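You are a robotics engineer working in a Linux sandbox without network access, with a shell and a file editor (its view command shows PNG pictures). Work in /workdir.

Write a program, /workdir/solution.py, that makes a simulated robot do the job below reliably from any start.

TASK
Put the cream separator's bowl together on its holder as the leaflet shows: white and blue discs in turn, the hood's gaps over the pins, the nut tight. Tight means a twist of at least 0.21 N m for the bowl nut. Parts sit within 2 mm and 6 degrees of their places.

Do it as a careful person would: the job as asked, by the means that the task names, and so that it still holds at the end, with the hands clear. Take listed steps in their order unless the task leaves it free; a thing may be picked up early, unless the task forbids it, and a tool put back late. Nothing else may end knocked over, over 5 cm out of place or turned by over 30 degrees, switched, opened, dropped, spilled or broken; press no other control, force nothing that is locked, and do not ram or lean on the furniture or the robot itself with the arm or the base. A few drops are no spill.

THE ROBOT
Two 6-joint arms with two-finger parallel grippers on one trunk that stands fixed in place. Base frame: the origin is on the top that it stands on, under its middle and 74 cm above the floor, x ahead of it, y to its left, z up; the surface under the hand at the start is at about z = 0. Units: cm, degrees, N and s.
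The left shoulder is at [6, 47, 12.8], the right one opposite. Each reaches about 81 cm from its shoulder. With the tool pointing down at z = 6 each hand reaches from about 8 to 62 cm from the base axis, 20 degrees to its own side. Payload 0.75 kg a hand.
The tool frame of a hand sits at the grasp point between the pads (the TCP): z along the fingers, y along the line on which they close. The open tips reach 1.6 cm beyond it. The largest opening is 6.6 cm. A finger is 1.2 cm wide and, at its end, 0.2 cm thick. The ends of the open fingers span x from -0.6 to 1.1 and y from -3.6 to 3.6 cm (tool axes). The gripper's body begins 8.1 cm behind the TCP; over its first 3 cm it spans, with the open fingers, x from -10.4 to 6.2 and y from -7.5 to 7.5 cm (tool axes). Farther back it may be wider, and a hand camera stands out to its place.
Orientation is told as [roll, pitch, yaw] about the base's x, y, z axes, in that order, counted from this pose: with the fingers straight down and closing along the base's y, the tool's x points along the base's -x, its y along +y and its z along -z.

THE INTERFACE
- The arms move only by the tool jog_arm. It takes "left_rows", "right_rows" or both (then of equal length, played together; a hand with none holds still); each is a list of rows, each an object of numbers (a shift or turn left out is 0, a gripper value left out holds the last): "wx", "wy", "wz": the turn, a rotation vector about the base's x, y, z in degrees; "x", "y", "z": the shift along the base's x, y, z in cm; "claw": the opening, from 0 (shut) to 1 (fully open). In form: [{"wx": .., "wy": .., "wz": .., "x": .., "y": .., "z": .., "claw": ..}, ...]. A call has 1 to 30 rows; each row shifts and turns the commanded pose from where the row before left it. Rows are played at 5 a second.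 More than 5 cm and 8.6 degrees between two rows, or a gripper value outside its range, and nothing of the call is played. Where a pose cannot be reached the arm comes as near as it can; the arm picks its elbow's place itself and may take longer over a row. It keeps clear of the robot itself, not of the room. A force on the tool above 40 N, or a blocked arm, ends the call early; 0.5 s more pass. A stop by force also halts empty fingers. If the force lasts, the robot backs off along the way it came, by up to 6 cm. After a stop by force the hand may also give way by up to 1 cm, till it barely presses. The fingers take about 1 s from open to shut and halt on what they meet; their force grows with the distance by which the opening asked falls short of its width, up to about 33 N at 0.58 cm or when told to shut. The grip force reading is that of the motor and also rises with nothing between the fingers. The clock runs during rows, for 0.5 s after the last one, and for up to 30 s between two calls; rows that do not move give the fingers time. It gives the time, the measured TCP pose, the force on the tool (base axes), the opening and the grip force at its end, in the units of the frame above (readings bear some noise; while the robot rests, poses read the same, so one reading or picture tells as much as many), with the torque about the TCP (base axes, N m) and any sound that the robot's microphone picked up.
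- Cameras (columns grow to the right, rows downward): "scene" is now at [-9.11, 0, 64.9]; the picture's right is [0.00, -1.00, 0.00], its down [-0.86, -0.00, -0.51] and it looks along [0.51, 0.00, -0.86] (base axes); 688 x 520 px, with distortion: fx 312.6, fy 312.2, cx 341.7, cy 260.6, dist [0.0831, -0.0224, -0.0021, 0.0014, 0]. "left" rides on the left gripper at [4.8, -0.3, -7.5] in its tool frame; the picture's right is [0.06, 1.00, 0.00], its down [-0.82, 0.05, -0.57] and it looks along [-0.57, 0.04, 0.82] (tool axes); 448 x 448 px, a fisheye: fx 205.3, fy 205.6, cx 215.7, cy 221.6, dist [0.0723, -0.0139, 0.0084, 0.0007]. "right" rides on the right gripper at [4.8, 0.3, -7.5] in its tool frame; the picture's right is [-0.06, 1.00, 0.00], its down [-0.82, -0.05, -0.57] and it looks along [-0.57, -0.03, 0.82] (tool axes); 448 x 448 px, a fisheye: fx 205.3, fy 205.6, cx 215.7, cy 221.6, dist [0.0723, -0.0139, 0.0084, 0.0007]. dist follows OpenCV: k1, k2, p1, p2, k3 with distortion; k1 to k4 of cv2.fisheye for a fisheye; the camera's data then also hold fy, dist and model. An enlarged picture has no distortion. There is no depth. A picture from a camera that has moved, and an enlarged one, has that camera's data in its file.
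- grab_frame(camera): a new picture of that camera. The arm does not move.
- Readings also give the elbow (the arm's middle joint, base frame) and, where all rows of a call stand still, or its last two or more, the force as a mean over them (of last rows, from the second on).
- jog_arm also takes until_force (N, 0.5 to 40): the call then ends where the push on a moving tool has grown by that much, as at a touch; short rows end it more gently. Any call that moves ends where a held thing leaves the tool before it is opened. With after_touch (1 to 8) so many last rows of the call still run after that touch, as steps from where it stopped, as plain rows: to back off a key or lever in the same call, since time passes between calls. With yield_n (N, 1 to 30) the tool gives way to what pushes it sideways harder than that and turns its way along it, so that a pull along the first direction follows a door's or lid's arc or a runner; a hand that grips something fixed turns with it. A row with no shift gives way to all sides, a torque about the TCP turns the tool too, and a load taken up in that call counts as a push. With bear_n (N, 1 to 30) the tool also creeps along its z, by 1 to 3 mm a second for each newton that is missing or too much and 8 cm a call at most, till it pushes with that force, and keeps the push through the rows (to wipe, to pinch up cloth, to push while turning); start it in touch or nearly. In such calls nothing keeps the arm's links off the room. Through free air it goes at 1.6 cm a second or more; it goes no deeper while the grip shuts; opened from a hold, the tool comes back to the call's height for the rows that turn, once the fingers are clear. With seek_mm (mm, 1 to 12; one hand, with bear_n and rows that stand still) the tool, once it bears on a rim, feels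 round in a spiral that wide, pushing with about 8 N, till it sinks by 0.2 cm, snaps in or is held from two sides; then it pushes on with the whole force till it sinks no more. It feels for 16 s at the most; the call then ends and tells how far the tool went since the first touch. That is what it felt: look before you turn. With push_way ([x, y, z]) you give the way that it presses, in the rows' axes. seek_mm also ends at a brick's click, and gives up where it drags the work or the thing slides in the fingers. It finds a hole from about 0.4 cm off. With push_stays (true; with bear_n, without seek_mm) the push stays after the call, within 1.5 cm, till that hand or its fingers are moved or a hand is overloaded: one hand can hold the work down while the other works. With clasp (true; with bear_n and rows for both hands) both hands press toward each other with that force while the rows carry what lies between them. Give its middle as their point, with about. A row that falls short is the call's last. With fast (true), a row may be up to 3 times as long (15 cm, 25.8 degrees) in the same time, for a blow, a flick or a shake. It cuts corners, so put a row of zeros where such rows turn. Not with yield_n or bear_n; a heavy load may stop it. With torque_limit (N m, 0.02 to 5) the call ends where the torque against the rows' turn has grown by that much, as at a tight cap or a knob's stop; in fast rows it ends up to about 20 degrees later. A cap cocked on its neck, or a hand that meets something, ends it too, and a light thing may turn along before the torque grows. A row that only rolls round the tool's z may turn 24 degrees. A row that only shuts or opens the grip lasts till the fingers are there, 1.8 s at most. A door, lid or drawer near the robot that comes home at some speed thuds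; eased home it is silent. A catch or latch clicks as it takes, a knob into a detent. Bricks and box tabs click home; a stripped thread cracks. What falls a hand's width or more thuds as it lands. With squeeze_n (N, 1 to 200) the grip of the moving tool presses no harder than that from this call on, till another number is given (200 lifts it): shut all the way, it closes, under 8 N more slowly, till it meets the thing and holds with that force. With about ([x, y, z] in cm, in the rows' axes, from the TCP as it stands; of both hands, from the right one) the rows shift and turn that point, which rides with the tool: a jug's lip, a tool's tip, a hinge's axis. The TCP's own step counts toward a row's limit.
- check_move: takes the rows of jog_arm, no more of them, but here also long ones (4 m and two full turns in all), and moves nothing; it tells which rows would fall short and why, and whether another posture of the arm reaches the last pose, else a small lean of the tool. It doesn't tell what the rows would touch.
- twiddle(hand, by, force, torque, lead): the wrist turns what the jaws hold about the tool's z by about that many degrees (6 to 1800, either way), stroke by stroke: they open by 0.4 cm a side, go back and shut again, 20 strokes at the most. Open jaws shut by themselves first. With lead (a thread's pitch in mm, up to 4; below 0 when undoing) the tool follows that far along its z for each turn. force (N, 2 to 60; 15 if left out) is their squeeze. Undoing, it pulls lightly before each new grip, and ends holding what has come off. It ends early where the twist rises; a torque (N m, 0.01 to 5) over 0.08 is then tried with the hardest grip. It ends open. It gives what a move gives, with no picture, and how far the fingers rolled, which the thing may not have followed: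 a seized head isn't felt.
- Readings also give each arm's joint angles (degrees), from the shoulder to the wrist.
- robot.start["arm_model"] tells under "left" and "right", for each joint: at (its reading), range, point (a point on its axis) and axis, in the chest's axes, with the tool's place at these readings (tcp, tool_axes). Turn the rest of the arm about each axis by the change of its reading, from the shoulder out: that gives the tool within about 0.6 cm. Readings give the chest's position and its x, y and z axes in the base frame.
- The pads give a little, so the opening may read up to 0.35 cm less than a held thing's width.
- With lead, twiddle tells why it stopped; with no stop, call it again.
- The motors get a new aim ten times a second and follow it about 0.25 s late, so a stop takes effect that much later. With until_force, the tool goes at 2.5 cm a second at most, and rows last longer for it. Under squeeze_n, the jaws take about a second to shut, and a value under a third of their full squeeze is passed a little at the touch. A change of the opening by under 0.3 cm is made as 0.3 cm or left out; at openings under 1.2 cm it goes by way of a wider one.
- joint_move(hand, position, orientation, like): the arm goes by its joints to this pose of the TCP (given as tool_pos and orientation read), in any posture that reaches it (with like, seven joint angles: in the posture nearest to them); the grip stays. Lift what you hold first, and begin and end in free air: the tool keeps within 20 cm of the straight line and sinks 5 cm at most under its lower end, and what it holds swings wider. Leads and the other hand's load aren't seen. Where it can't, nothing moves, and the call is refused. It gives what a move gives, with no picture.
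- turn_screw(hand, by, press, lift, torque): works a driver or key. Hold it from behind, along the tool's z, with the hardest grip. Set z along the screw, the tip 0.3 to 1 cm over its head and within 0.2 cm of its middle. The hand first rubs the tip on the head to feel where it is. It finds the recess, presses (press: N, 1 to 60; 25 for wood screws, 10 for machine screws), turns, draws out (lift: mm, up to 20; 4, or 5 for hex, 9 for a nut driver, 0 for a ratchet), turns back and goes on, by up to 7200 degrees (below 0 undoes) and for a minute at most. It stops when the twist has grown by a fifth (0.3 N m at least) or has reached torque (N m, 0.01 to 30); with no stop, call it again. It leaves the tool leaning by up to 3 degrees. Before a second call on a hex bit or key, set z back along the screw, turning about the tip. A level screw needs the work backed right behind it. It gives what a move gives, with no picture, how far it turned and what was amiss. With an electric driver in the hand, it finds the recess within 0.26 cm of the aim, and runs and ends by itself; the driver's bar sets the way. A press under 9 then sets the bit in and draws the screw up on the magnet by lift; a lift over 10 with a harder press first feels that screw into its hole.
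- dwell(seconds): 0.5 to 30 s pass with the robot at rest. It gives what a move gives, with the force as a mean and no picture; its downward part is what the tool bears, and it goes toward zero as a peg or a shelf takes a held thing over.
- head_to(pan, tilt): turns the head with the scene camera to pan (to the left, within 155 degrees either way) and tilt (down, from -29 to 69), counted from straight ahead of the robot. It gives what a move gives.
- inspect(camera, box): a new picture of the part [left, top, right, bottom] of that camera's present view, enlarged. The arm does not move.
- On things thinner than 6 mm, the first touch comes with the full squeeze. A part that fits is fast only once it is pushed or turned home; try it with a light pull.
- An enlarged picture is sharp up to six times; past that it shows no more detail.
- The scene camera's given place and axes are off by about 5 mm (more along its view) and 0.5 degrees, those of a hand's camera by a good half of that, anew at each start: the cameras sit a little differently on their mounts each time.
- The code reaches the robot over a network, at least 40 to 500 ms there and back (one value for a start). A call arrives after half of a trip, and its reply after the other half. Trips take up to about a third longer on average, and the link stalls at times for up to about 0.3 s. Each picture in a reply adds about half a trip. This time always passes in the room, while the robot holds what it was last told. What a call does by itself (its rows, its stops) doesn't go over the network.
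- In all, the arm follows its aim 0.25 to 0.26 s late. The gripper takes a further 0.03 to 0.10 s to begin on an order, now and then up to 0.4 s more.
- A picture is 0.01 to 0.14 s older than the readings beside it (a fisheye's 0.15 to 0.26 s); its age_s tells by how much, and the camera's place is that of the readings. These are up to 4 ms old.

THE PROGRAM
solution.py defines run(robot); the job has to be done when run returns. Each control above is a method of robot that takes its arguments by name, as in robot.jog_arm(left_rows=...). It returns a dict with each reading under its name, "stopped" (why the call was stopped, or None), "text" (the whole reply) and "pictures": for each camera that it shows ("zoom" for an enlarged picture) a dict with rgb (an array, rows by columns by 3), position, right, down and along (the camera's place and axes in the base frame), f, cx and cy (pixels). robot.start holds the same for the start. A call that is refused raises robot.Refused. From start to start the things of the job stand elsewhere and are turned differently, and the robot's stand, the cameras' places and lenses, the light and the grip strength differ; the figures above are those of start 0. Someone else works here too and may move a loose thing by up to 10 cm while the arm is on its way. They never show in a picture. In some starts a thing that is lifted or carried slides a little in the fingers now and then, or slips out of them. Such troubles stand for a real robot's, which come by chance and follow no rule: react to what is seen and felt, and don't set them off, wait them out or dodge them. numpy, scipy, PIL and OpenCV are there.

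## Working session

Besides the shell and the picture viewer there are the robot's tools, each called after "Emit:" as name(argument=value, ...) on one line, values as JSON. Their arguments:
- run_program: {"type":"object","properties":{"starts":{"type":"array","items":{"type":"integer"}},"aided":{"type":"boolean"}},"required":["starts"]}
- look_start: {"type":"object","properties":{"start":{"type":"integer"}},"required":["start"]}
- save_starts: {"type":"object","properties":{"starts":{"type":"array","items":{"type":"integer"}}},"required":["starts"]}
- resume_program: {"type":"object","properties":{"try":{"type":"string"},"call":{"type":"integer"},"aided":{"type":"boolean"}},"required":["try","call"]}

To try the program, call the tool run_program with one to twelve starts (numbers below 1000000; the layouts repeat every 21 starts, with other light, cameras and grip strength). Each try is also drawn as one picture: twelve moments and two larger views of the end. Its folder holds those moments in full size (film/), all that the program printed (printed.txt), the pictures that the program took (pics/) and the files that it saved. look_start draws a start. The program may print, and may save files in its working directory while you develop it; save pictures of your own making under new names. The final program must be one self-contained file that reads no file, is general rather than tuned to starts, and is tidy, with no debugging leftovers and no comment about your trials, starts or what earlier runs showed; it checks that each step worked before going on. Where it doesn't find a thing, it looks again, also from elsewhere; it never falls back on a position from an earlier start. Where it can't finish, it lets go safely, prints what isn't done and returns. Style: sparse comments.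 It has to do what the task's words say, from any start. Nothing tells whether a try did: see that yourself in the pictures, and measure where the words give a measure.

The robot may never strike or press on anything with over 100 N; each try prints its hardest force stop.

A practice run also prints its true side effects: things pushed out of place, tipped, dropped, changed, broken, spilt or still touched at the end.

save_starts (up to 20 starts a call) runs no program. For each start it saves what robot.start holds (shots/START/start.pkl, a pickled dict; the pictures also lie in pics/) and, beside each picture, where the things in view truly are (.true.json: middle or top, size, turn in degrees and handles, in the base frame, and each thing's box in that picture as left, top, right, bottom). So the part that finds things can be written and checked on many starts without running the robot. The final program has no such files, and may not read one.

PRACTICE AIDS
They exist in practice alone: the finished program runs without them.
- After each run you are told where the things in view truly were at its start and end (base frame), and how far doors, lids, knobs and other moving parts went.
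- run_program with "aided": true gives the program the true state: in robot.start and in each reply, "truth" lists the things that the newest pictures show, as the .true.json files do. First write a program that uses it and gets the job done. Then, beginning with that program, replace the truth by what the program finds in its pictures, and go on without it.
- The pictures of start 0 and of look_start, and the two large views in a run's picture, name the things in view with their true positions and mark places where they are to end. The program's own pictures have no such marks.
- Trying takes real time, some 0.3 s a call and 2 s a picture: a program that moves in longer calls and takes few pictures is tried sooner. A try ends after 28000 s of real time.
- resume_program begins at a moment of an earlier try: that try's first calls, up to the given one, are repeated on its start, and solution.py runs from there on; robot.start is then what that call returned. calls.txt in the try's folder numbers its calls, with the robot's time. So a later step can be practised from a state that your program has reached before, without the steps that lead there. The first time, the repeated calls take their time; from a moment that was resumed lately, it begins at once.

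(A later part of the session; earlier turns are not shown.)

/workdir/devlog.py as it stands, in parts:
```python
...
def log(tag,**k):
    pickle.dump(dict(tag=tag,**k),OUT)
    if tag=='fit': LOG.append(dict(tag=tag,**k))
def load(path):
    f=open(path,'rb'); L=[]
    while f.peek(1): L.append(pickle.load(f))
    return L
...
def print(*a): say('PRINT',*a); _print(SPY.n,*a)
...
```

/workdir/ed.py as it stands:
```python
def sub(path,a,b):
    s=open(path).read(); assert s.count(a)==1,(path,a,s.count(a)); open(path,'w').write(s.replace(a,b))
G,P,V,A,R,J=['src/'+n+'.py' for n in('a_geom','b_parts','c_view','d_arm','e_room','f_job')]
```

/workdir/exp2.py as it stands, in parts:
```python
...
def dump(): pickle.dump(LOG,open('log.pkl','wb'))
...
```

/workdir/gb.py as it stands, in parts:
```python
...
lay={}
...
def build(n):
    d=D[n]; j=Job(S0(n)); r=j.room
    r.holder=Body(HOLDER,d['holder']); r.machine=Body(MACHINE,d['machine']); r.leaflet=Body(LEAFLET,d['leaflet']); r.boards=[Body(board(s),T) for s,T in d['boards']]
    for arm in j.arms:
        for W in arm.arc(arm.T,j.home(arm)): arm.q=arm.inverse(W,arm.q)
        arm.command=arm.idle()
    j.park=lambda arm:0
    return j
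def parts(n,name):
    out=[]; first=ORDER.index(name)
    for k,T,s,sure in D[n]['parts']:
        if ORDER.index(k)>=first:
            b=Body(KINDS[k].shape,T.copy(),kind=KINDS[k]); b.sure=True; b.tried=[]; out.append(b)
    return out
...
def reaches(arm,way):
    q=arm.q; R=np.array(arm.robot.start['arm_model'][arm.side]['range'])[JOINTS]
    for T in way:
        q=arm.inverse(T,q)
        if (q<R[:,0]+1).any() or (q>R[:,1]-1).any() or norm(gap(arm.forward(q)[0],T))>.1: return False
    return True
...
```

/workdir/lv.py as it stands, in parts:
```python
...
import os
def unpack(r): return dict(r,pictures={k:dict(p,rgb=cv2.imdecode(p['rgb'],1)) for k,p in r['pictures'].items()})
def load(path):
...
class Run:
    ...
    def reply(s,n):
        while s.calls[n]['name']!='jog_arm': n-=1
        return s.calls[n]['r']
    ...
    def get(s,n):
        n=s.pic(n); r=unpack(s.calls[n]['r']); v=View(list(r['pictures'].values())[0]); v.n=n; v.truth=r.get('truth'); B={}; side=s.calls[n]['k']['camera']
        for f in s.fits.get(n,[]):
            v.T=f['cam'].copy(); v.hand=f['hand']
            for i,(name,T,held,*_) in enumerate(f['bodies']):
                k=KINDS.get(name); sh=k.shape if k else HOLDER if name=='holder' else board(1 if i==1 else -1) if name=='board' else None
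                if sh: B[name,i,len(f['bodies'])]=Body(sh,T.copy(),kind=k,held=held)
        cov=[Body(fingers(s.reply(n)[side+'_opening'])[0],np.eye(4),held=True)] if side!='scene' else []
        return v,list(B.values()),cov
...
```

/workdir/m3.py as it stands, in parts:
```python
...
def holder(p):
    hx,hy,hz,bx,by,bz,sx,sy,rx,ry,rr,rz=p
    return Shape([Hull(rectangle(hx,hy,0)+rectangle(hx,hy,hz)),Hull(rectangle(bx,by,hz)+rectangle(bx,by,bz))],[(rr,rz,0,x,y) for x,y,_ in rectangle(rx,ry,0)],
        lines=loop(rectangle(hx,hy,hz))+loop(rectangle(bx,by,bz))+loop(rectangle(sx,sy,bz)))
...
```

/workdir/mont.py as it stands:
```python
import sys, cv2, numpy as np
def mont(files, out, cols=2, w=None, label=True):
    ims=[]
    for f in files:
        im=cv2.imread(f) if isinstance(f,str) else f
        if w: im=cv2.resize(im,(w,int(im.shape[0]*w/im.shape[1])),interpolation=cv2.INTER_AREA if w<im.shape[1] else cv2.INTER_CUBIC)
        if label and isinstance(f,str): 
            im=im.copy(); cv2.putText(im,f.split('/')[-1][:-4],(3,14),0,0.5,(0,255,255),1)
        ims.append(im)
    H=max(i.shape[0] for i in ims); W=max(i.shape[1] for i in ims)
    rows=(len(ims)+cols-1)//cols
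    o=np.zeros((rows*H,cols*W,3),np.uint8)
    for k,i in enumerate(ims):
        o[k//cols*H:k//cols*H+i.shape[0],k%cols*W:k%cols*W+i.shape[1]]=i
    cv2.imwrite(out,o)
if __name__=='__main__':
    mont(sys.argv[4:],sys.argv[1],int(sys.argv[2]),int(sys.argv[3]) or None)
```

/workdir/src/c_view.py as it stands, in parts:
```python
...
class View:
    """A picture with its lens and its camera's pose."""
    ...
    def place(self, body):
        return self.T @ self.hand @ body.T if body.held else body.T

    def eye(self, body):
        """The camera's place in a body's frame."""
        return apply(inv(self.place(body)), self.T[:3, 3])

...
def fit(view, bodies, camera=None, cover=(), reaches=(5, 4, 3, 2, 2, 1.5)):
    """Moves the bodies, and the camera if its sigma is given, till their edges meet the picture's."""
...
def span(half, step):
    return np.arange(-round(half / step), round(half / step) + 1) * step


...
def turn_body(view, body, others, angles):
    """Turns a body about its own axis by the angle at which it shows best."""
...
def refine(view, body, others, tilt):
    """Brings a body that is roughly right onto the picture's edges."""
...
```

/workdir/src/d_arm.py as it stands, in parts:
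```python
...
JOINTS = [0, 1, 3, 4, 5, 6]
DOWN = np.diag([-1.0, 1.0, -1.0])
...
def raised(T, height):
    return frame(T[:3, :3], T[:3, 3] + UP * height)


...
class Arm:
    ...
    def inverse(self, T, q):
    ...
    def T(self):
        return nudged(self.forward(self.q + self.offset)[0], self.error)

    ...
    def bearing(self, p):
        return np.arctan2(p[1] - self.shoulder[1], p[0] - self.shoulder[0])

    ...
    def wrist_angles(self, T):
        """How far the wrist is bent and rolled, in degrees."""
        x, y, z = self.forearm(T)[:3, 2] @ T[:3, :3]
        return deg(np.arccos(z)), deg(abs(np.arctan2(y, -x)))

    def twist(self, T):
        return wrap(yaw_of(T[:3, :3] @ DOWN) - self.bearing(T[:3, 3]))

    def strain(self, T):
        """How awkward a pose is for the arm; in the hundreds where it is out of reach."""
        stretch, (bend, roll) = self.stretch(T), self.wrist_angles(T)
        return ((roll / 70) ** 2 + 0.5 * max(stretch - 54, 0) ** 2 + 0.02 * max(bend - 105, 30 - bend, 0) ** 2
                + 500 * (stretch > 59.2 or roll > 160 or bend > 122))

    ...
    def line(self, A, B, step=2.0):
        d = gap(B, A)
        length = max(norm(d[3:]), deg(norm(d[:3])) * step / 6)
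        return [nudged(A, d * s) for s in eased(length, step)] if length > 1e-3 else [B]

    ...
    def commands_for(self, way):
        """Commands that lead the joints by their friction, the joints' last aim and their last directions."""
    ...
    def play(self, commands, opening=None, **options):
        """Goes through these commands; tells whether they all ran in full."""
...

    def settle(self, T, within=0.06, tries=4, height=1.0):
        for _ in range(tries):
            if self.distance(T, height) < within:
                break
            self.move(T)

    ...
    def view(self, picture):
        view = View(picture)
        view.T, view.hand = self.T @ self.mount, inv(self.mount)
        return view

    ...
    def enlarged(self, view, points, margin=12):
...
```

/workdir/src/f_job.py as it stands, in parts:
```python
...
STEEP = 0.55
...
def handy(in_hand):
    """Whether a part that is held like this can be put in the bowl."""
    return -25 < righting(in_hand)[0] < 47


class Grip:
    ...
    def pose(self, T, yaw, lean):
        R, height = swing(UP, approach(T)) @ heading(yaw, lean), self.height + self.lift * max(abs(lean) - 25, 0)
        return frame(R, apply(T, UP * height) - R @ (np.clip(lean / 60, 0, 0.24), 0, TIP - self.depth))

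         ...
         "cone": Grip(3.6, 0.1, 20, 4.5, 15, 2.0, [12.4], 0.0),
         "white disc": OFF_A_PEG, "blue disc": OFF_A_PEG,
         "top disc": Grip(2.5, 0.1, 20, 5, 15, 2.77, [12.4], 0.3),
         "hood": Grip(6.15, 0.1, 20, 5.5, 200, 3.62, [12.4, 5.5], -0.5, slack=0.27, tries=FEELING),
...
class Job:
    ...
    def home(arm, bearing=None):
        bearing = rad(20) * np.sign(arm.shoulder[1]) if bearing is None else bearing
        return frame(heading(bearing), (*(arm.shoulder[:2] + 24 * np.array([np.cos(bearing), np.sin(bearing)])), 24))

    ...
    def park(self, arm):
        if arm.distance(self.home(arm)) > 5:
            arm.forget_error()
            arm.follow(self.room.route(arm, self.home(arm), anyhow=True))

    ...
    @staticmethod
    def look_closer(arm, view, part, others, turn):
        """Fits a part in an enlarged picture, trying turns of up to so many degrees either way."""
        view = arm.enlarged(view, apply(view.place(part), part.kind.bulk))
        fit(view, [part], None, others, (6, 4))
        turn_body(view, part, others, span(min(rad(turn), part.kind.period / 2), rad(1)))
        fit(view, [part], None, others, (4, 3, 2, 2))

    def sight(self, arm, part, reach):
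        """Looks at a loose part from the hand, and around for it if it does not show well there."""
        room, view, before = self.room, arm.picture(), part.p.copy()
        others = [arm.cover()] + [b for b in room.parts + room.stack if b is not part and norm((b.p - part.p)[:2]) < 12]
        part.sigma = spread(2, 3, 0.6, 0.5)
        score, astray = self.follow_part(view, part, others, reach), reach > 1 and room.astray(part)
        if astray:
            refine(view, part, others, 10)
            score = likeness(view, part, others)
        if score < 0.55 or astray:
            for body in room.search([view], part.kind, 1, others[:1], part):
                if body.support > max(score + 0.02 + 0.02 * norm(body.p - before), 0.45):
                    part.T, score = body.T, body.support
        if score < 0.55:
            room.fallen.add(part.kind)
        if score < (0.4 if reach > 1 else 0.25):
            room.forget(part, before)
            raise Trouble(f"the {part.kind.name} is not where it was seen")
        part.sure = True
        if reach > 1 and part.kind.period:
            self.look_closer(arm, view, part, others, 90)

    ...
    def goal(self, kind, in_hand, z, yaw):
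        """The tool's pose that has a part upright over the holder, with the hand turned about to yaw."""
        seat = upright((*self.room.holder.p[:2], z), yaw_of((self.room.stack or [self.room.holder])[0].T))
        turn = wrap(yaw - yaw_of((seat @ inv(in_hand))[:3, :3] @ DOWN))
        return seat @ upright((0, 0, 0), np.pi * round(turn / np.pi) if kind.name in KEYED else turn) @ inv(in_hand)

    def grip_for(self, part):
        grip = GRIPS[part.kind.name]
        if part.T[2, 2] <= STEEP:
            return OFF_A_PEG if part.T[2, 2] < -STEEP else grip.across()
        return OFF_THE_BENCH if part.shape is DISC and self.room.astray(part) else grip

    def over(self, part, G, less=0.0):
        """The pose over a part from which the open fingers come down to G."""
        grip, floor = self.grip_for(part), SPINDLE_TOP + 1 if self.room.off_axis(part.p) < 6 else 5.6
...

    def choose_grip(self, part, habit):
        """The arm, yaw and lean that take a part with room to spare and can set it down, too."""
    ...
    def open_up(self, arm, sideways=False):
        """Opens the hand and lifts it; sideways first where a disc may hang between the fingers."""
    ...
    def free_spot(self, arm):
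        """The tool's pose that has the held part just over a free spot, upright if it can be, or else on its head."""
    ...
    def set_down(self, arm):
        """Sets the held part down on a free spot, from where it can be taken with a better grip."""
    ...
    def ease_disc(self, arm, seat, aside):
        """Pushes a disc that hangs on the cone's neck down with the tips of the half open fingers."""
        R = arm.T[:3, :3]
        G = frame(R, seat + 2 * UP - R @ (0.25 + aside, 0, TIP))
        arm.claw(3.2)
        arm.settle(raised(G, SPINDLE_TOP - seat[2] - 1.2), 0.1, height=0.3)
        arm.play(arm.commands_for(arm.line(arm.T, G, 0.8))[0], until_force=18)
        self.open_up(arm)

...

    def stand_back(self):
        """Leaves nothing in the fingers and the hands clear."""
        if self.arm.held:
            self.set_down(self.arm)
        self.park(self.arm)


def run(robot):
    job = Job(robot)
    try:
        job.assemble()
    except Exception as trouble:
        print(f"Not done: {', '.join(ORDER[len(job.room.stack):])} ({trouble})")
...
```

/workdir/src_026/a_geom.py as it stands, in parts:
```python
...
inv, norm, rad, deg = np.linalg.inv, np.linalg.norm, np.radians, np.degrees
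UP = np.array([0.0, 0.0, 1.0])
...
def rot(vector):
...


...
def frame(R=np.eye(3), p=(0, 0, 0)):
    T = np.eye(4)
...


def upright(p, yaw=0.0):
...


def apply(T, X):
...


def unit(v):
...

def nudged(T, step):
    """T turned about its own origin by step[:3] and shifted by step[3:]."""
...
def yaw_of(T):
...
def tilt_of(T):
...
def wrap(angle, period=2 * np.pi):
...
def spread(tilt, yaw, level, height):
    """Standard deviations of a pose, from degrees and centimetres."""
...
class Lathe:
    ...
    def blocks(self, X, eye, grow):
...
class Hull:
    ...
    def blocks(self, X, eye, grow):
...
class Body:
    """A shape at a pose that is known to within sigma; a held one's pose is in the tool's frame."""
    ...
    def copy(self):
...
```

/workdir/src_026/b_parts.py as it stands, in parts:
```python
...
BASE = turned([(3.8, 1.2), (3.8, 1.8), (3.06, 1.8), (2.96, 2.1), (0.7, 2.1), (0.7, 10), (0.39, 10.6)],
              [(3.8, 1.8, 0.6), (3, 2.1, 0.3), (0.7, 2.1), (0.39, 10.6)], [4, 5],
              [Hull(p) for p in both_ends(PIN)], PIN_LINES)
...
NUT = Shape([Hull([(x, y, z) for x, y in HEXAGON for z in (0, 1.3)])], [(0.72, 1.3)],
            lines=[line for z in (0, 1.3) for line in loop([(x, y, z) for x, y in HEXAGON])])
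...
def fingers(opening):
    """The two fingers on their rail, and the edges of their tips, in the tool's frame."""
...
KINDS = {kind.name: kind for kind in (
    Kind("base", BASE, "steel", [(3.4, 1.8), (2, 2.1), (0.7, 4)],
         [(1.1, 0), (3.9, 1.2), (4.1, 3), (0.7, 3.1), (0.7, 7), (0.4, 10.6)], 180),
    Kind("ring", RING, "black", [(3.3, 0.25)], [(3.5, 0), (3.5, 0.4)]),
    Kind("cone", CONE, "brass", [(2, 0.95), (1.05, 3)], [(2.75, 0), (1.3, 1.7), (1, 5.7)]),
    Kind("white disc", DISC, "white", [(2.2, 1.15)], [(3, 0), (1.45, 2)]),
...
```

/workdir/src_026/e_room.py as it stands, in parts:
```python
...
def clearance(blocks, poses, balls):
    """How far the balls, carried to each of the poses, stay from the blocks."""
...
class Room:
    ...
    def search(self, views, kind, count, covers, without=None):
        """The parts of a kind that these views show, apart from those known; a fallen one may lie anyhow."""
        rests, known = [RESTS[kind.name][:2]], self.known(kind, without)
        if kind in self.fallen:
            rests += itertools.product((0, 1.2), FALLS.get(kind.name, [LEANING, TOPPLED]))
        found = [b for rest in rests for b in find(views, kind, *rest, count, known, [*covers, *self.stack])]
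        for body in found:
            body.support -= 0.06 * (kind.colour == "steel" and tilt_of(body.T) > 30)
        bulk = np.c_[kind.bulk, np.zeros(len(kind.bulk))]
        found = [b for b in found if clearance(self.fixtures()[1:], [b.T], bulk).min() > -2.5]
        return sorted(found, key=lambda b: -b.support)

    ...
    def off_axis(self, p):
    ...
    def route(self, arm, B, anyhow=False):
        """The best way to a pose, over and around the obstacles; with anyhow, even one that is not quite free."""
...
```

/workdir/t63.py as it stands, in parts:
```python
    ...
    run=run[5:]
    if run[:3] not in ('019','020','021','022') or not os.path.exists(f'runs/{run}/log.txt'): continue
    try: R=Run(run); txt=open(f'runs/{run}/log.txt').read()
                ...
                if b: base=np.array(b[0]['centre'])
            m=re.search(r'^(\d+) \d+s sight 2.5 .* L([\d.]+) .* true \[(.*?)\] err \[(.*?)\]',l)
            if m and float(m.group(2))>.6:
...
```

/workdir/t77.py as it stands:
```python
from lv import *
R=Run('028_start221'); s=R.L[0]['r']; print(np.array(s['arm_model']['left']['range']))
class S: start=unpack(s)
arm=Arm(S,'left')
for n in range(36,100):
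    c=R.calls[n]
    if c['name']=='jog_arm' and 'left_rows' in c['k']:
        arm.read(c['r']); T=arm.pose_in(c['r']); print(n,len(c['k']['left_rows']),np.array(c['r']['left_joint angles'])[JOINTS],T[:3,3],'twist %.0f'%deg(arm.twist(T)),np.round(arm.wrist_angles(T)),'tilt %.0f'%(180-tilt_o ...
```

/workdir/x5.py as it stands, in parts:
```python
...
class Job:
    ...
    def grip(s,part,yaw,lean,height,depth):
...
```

View /workdir/pics/a.png

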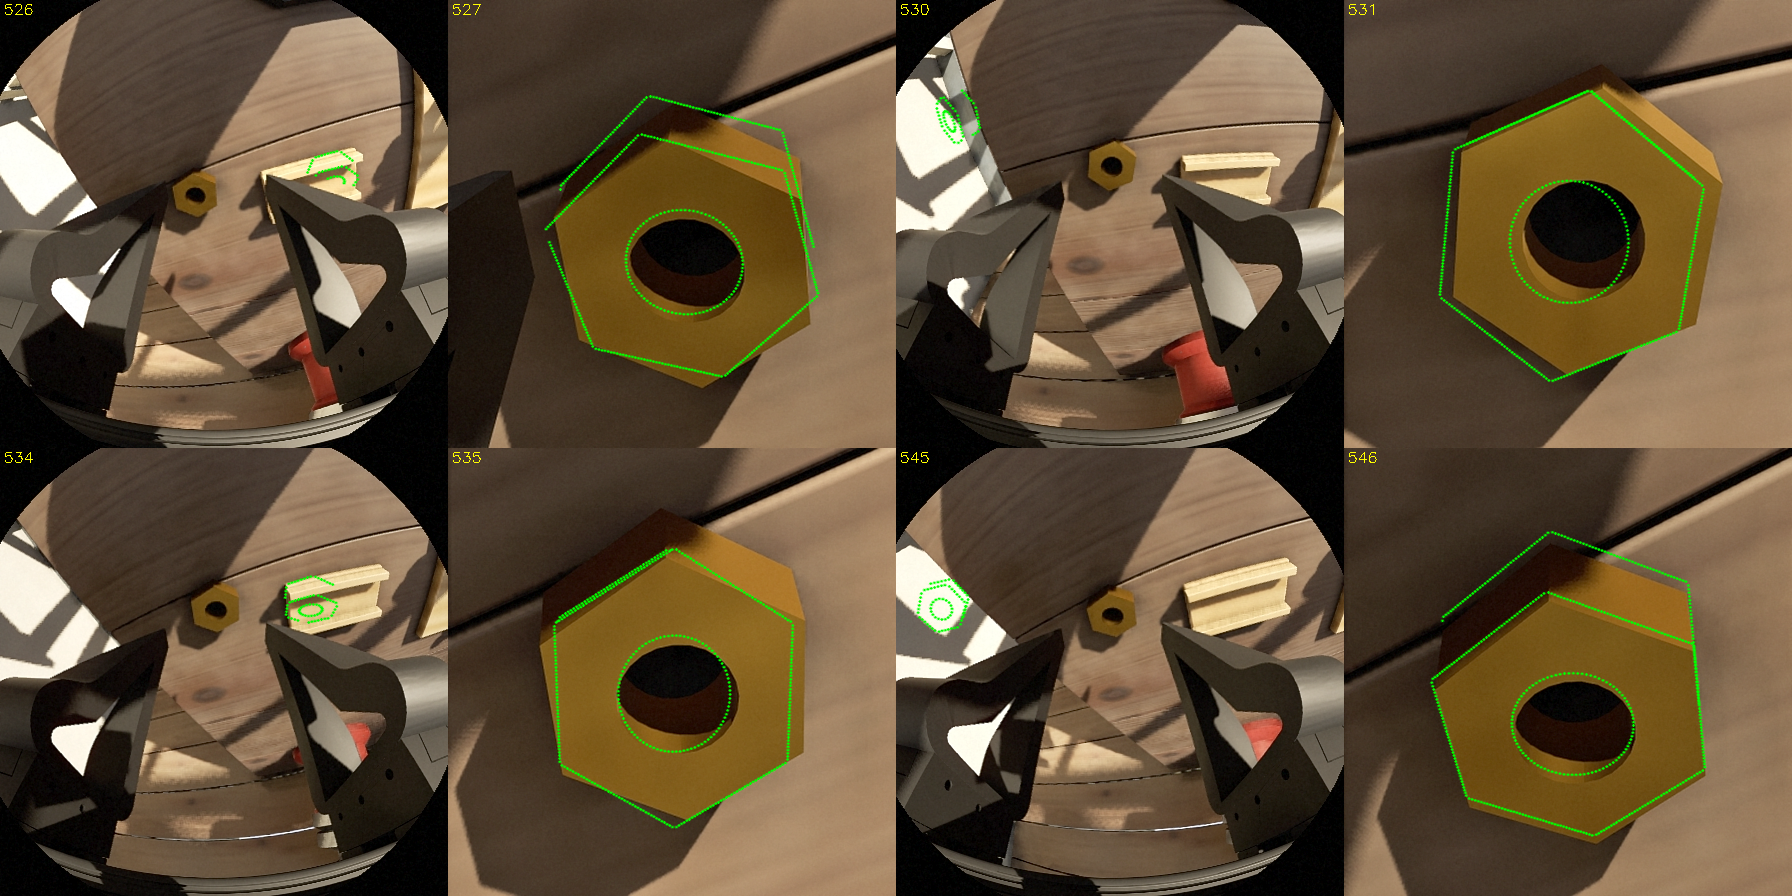

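```bash
cd /workdir; cat > e13.py <<'EOF'
from ed import *
sub(A,'''        return deg(np.arccos(z)), deg(abs(np.arctan2(y, -x)))

    def twist(self, T):
        return wrap(yaw_of(T[:3, :3] @ DOWN) - self.bearing(T[:3, 3]))
''','''        return deg(np.arccos(np.clip(z, -1, 1))), deg(np.arctan2(-y, -x))

    def twist(self, T):
        """The tool's turn from the arm's bearing, counted the way that the wrist is rolled."""
        roll = rad(self.wrist_angles(T)[1])
        return roll + wrap(yaw_of(T[:3, :3] @ DOWN) - self.bearing(T[:3, 3]) - roll)
''')
sub(A,"stretch > 59.2 or roll > 160 or","stretch > 59.2 or abs(roll) > 160 or")
EOF
python3 e13.py; export OMP_NUM_THREADS=1; python3 t77.py | sed -n '8,10p;20,32p'; cat > lc.py <<'EOF'
from lv import *
out=[]
for d in sorted(glob.glob('runs/02[0-8]_start*')):
    if not os.path.exists(d+'/log.txt'): continue
    ns=[(int(l.split()[0]),l.split()[4]) for l in open(d+'/log.txt') if ' sight 2.5 ' in l and l.split()[4] in('nut','base','hood')]
    if not ns: continue
    R=Run(d[5:])
    for n,name in ns:
        if R.calls[n]['name']!='inspect' or n not in R.fits: continue
        f=R.fits[n][-1]; side=R.calls[n]['k']['camera']
        out.append(dict(run=d[5:],n=n,name=name,pic=R.calls[n]['r']['pictures']['zoom'],cam=f['cam'],hand=f['hand'],T=f['bodies'][0][1],sup=f['bodies'][0][3],opening=R.reply(n)[side+'_opening']))
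pickle.dump(out,open('lc.pkl','wb'))
for k in('nut','base','hood'): s=np.array([o['sup'] for o in out if o['name']==k]); print(k,len(s),np.percentile(s,[5,10,25,50,75]))
EOF
python3 lc.py
```

```text
42 5 [  57.4  -31.5  136.7    4.    89.6 -140.6] [12.   35.07 14.35] twist -134 [  91. -140.] tilt 15
46 7 [  68.1  -32.1  139.5    0.5   90.  -148.3] [10.22 36.08 13.33] twist -147 [  91. -148.] tilt 18
51 5 [  72.1  -29.6  139.9   -2.8   89.9 -151.9] [10.5  36.31 12.7 ] twist -157 [  91. -152.] tilt 20
62 1 [  65.8  -20.6  137.1   -4.7   82.5 -157.1] [13.77 33.64 10.78] twist -165 [  84. -157.] tilt 20
64 1 [  65.8  -20.6  137.    -4.7   82.4 -157.1] [13.81 33.55 10.79] twist -164 [  84. -157.] tilt 19
65 2 [  65.8  -20.7  137.    -4.6   82.2 -157.1] [13.79 33.45 10.81] twist -164 [  83. -157.] tilt 19
66 30 [  8.2 -25.5 122.    6.1  88.5 -75.9] [26.04 41.96 19.29] twist -70 [ 89. -76.] tilt 8
67 25 [-19.9 -20.1 106.7  -0.1  96.3   1.8] [28.79 55.25 24.83] twist 2 [97.  2.] tilt 3
76 1 [-20.1 -19.9 106.2   0.1  96.3   2. ] [28.96 55.37 25.03] twist 2 [97.  2.] tilt 3
77 2 [-20.1 -19.9 106.2   0.1  96.3   2. ] [28.95 55.36 25.02] twist 2 [97.  2.] tilt 3
79 30 [  20.2  -25.4  123.8    8.4   94.8 -101.2] [21.59 38.2  18.84] twist -92 [  96. -101.] tilt 16
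80 28 [  85.5  -24.6  136.8   -8.2   94.4 -155.4] [ 9.77 35.45 13.56] twist -170 [  96. -155.] tilt 28
84 4 [  85.   -24.   137.9   -9.1   93.5 -155.5] [10.15 35.72 13.  ] twist -172 [  95. -156.] tilt 29
85 8 [  78.6  -13.2  143.3  -12.4   76.9 -158.1] [12.7  34.98  6.58] twist -181 [  78. -158.] tilt 29
87 3 [  79.1  -14.3  143.8  -12.1   76.9 -158.1] [12.45 35.13  6.73] twist -181 [  78. -158.] tilt 29
88 2 [  79.4  -14.5  143.9  -12.2   77.  -157.7] [12.39 35.13  6.74] twist -181 [  78. -158.] tilt 29
nut 64 [0.39 0.51 0.88 0.96 0.98]
base 115 [0.26 0.31 0.46 0.68 0.75]
hood 71 [0.34 0.47 0.76 0.81 0.84]
```

```bash
cd /workdir; cat > lb.py <<'EOF'
from dev import *
import time
D=[o for o in pickle.load(open('lc.pkl','rb')) if o['name']==sys.argv[1]][::int(sys.argv[3])]
def old(view,part,others):
    fit(view,[part],None,others,(6,4)); turn_body(view,part,others,span(min(rad(90),part.kind.period/2),rad(1))); fit(view,[part],None,others,(4,3,2,2))
def wide(view,part,others):
    fit(view,[part],None,others,(20,14,10,6)); turn_body(view,part,others,span(min(rad(90),part.kind.period/2),rad(1))); fit(view,[part],None,others,(6,4,3,2))
def wider(view,part,others):
    fit(view,[part],None,others,(30,24,18,12,8,6)); turn_body(view,part,others,span(min(rad(90),part.kind.period/2),rad(1))); fit(view,[part],None,others,(6,4,3,2))
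def scaled(view,part,others):
    z=view.f[0]/205
    fit(view,[part],None,others,np.round(np.array((4,3,2,1.5,1,1))*z+1)); turn_body(view,part,others,span(min(rad(90),part.kind.period/2),rad(1))); fit(view,[part],None,others,(4,3,2,2))
names=sys.argv[2].split(','); res={k:[] for k in names}; rng=np.random.default_rng(0); t0=time.time()
for o in D:
    v=View(dict(o['pic'],rgb=cv2.imdecode(o['pic']['rgb'],1))); v.T=o['cam']; v.hand=o['hand']; k=KINDS[o['name']]; c=[Body(fingers(o['opening'])[0],np.eye(4),held=True)]; out=[]
    for trial in range(4):
        e=rng.normal(size=6)*(spread(4,4,.04,.15) if k.name=='nut' else spread(1,10,.05,.15))*(trial>0); top=apply(o['T'],k.middle); ray=unit(top-v.T[:3,3]); e[3:]=e[5]*ray+np.r_[e[3:5],0]-np.cross(e[:3],top-o['T'][:3,3])
        for name in names:
            b=Body(k.shape,nudged(o['T'],e),spread(2,3,.6,.5),k); globals()[name](v,b,c); out.append((name,b.support,b.T))
    best=max(out,key=lambda r:r[1])
    for name,s,T in out: res[name].append((s,best[1],abs(deg(wrap(yaw_of(T)-yaw_of(best[2]),k.period))),deg(np.arccos(min(T[:3,2]@best[2][:3,2],1)))))
for k in names:
    r=np.array(res[k]); print(k,len(r),'low',(r[:,0]<r[:,1]-.2).sum(),'yaw>4',(r[:,2]>4).sum(),'tilt>3',(r[:,3]>3).sum(),np.percentile(r[:,0],[5,25,50]))
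print(time.time()-t0)
EOF
export OMP_NUM_THREADS=1; (python3 lb.py nut old,wide,wider,scaled 1 > o1.txt 2>&1 & (python3 lb.py hood old,scaled 4; python3 lb.py base old,scaled 6) > o2.txt 2>&1; wait); cat o1.txt o2.txt
```

```text
old 256 low 59 yaw>4 6 tilt>3 52 [0.35 0.72 0.95]
wide 256 low 32 yaw>4 0 tilt>3 32 [0.53 0.91 0.95]
wider 256 low 43 yaw>4 1 tilt>3 43 [0.53 0.88 0.95]
scaled 256 low 36 yaw>4 2 tilt>3 39 [0.54 0.89 0.95]
220.3401620388031
old 72 low 6 yaw>4 5 tilt>3 4 [0.52 0.78 0.82]
scaled 72 low 4 yaw>4 3 tilt>3 4 [0.61 0.79 0.82]
64.30984306335449
old 80 low 15 yaw>4 17 tilt>3 18 [0.19 0.32 0.64]
scaled 80 low 12 yaw>4 11 tilt>3 18 [0.2  0.35 0.67]
110.55289578437805
```

```bash
cd /workdir; cat > e14.py <<'EOF'
from ed import *
sub(J,'''    def look_closer(arm, view, part, others, turn):
        """Fits a part in an enlarged picture, trying turns of up to so many degrees either way."""
        view = arm.enlarged(view, apply(view.place(part), part.kind.bulk))
        fit(view, [part], None, others, (6, 4))''','''    def look_closer(arm, view, part, others, turn, reaches=(6, 4)):
        """Fits a part in an enlarged picture, trying turns of up to so many degrees either way."""
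        view = arm.enlarged(view, apply(view.place(part), part.kind.bulk))
        fit(view, [part], None, others, reaches)''')
sub(J,'''            self.look_closer(arm, view, part, others, 90)''','''            self.look_closer(arm, view, part, others, 90, (20, 14, 10, 6) if part.shape is NUT else (8, 6, 4))''')
sub(J,'''        if astray:
            refine(view''','''        if astray and part.shape is not NUT:
            refine(view''')
sub(R,'''            body.support -= 0.06 * (kind.colour == "steel" and tilt_of(body.T) > 30)''','''            tilt = tilt_of(body.T)
            body.support -= 0.005 * tilt if kind.shape is NUT else 0.06 * (kind.colour == "steel" and tilt > 30)''')
sub(J,'''    def stand_back(self):
        """Leaves nothing in the fingers and the hands clear."""
        if self.arm.held:
            self.set_down(self.arm)
        self.park(self.arm)
''','''    def stand_back(self):
        """Leaves nothing in the fingers and the hands clear."""
        arm = self.arm
        if arm.held:
            try:
                self.set_down(arm)
            except Trouble:
                low = apply(arm.T @ arm.held.T, arm.held.kind.bulk)[:, 2].min()
                arm.feel(raised(arm.T, -low))
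                self.open_up(arm)
        self.park(arm)
''')
sub(J,'''        arm.play(arm.commands_for(arm.line(arm.T, G, 0.8))[0], until_force=18)
''','''        arm.feel(G)
''')
sub(A,'''    def settle(self, T,''','''    def feel(self, T):
        """Goes slowly toward a pose till it gets there or meets something."""
        self.play(self.commands_for(self.line(self.T, T, 0.8))[0], until_force=18)

    def settle(self, T,''')
EOF
python3 e14.py; cat > kb.py <<'EOF'
from gb import *
def go(arm,way,tag):
    R=np.array(arm.robot.start['arm_model'][arm.side]['range'])[JOINTS]; worst=0; jump=0
    for T in way:
        q=arm.inverse(T,arm.q); jump=max(jump,abs(q-arm.q).max()); arm.q=q; worst=max(worst,(R[:,0]-q).max(),(q-R[:,1]).max())
    if worst>0 or jump>45: return f'{tag}: over {worst:.0f} jump {jump:.0f} q {arm.q.round()}'
rng=np.random.default_rng(int(sys.argv[4]) if len(sys.argv)>4 else 2); t0=time.time(); N=0
for L,n in sorted(lay.items())[int(sys.argv[1])::2]:
    j=build(n); r=j.room; q0={a:a.q.copy() for a in j.arms}
    for name in sys.argv[2].split(','):
        name=name.replace('_',' '); k=0
        for trial in range(300):
            for a in j.arms: a.q=q0[a].copy(); a.held=None; a.opening=6.6
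            r.parts=parts(n,name); part=[b for b in r.parts if b.kind.name==name][0]; a=rng.uniform(0,7); d=rng.uniform(0,12); yaw=rng.uniform(0,7); r.fallen={part.kind}
            r.stack=[] if name=='base' else [Body(BASE,upright(r.holder.p+UP*1.4,yaw_of(r.holder.T)),kind=KINDS['base'])]
            p=(part.p if rng.random()<.7 else r.holder.p)*(1,1,0)+d*np.array([np.cos(a),np.sin(a),0])
            tilt=rng.choice({'base':[0,22,22,108],'cone':[0,22,108],'hood':[0,11,100],'nut':[0],'ring':[0],'blue disc':[0,180],'top disc':[0,118]}[name])
            Rm=rot(UP*rng.uniform(0,7))@rot([rad(tilt),0,0])@rot(UP*yaw); part.T=frame(Rm,p-UP*(part.kind.bulk@Rm.T)[:,2].min()); bulk=np.c_[part.kind.bulk,np.zeros(len(part.kind.bulk))]
            if clearance(r.blocks(part)[1:],[part.T],bulk).min()<0 or abs(p[1])>66 or p[0]<0 or r.off_axis(p)<7: continue
            k+=1; N+=1; msg=[]; info=''
            try:
                arm,yaw,lean=j.choose_grip(part,0); grip=j.grip_for(part); G=grip.pose(part.T,yaw,lean); info=f'{arm.side} twist {deg(arm.twist(G)):.0f} lean {lean}'
                msg.append(go(arm,r.route(arm,j.over(part,G))+arm.line(j.over(part,G),G)+arm.line(G,raised(G,4)),'to')); r.parts.remove(part)
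                arm.held=Body(part.shape,inv(G)@part.T,kind=part.kind,held=True); arm.held.grip=grip; arm.opening=grip.width
                above=j.goal(part.kind,arm.held.T,grip.stops[0]+1,arm.bearing(r.holder.p))
                if arm.strain(above)>500 or not handy(arm.held.T) or part.T[2,2]<=STEEP:
                    info+=' regrasp'; above=raised(j.free_spot(arm)[0],4)
                msg.append(go(arm,r.route(arm,above),'carry')); arm.held=None; msg.append(go(arm,r.route(arm,j.home(arm),True),'home'))
                if abs(arm.q-q0[arm]).max()>5: msg.append(f'posture {arm.q.round()}')
            except Trouble as e: msg.append(str(e))
            msg=[m for m in msg if m]
            if msg: print(L,n,name,p[:2].round(),'tilt',tilt,info,msg,flush=True)
            if k==int(sys.argv[3]): break
print(N,time.time()-t0)
EOF
export OMP_NUM_THREADS=1; (timeout 560 python3 kb.py 0 base,cone,hood,nut,blue_disc,ring 6 > o1.txt 2>&1 & timeout 560 python3 kb.py 1 base,cone,hood,nut,blue_disc,ring 6 > o2.txt 2>&1; wait); cat o1.txt o2.txt | cut -c1-260 | tail -60
```

```text
0 21 hood [ 53. -37.] tilt 100  ['the hood lies out of reach']
2 65 nut [ 49. -43.] tilt 0 right twist -36 lean 50 regrasp ['carry: over 0 jump 49 q [  24.   24.  103. -115.  -50.   70.]', 'home: over 5 jump 7 q [ -20.  -23.  110. -180.  -92.  180.]', 'posture [ -20.  -23.  110. -180.  -92.  180.]']
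11 74 cone [32. -9.] tilt 108 right twist 107 lean 15 regrasp ['carry: over 0 jump 45 q [117.  21. 126. -62.  95. 151.]']
17 38 hood [ 50. -34.] tilt 100  ['the hood lies out of reach']
17 38 hood [ 54. -29.] tilt 100  ['the hood lies out of reach']
360 390.11211466789246
1 64 nut [ 51. -47.] tilt 0  ['the nut lies out of reach']
1 64 nut [ 57. -44.] tilt 0  ['the nut lies out of reach']
3 24 nut [ 59. -32.] tilt 0  ['the nut lies out of reach']
7 28 hood [ 52. -37.] tilt 11 right twist -70 lean 40 ['no free way for the right arm']
10 31 ring [ 50. -37.] tilt 0  ['the ring lies out of reach']
16 58 nut [ 55. -34.] tilt 0  ['the nut lies out of reach']
18 60 cone [26.  4.] tilt 108  ['the cone lies out of reach']
324 351.8089904785156
```

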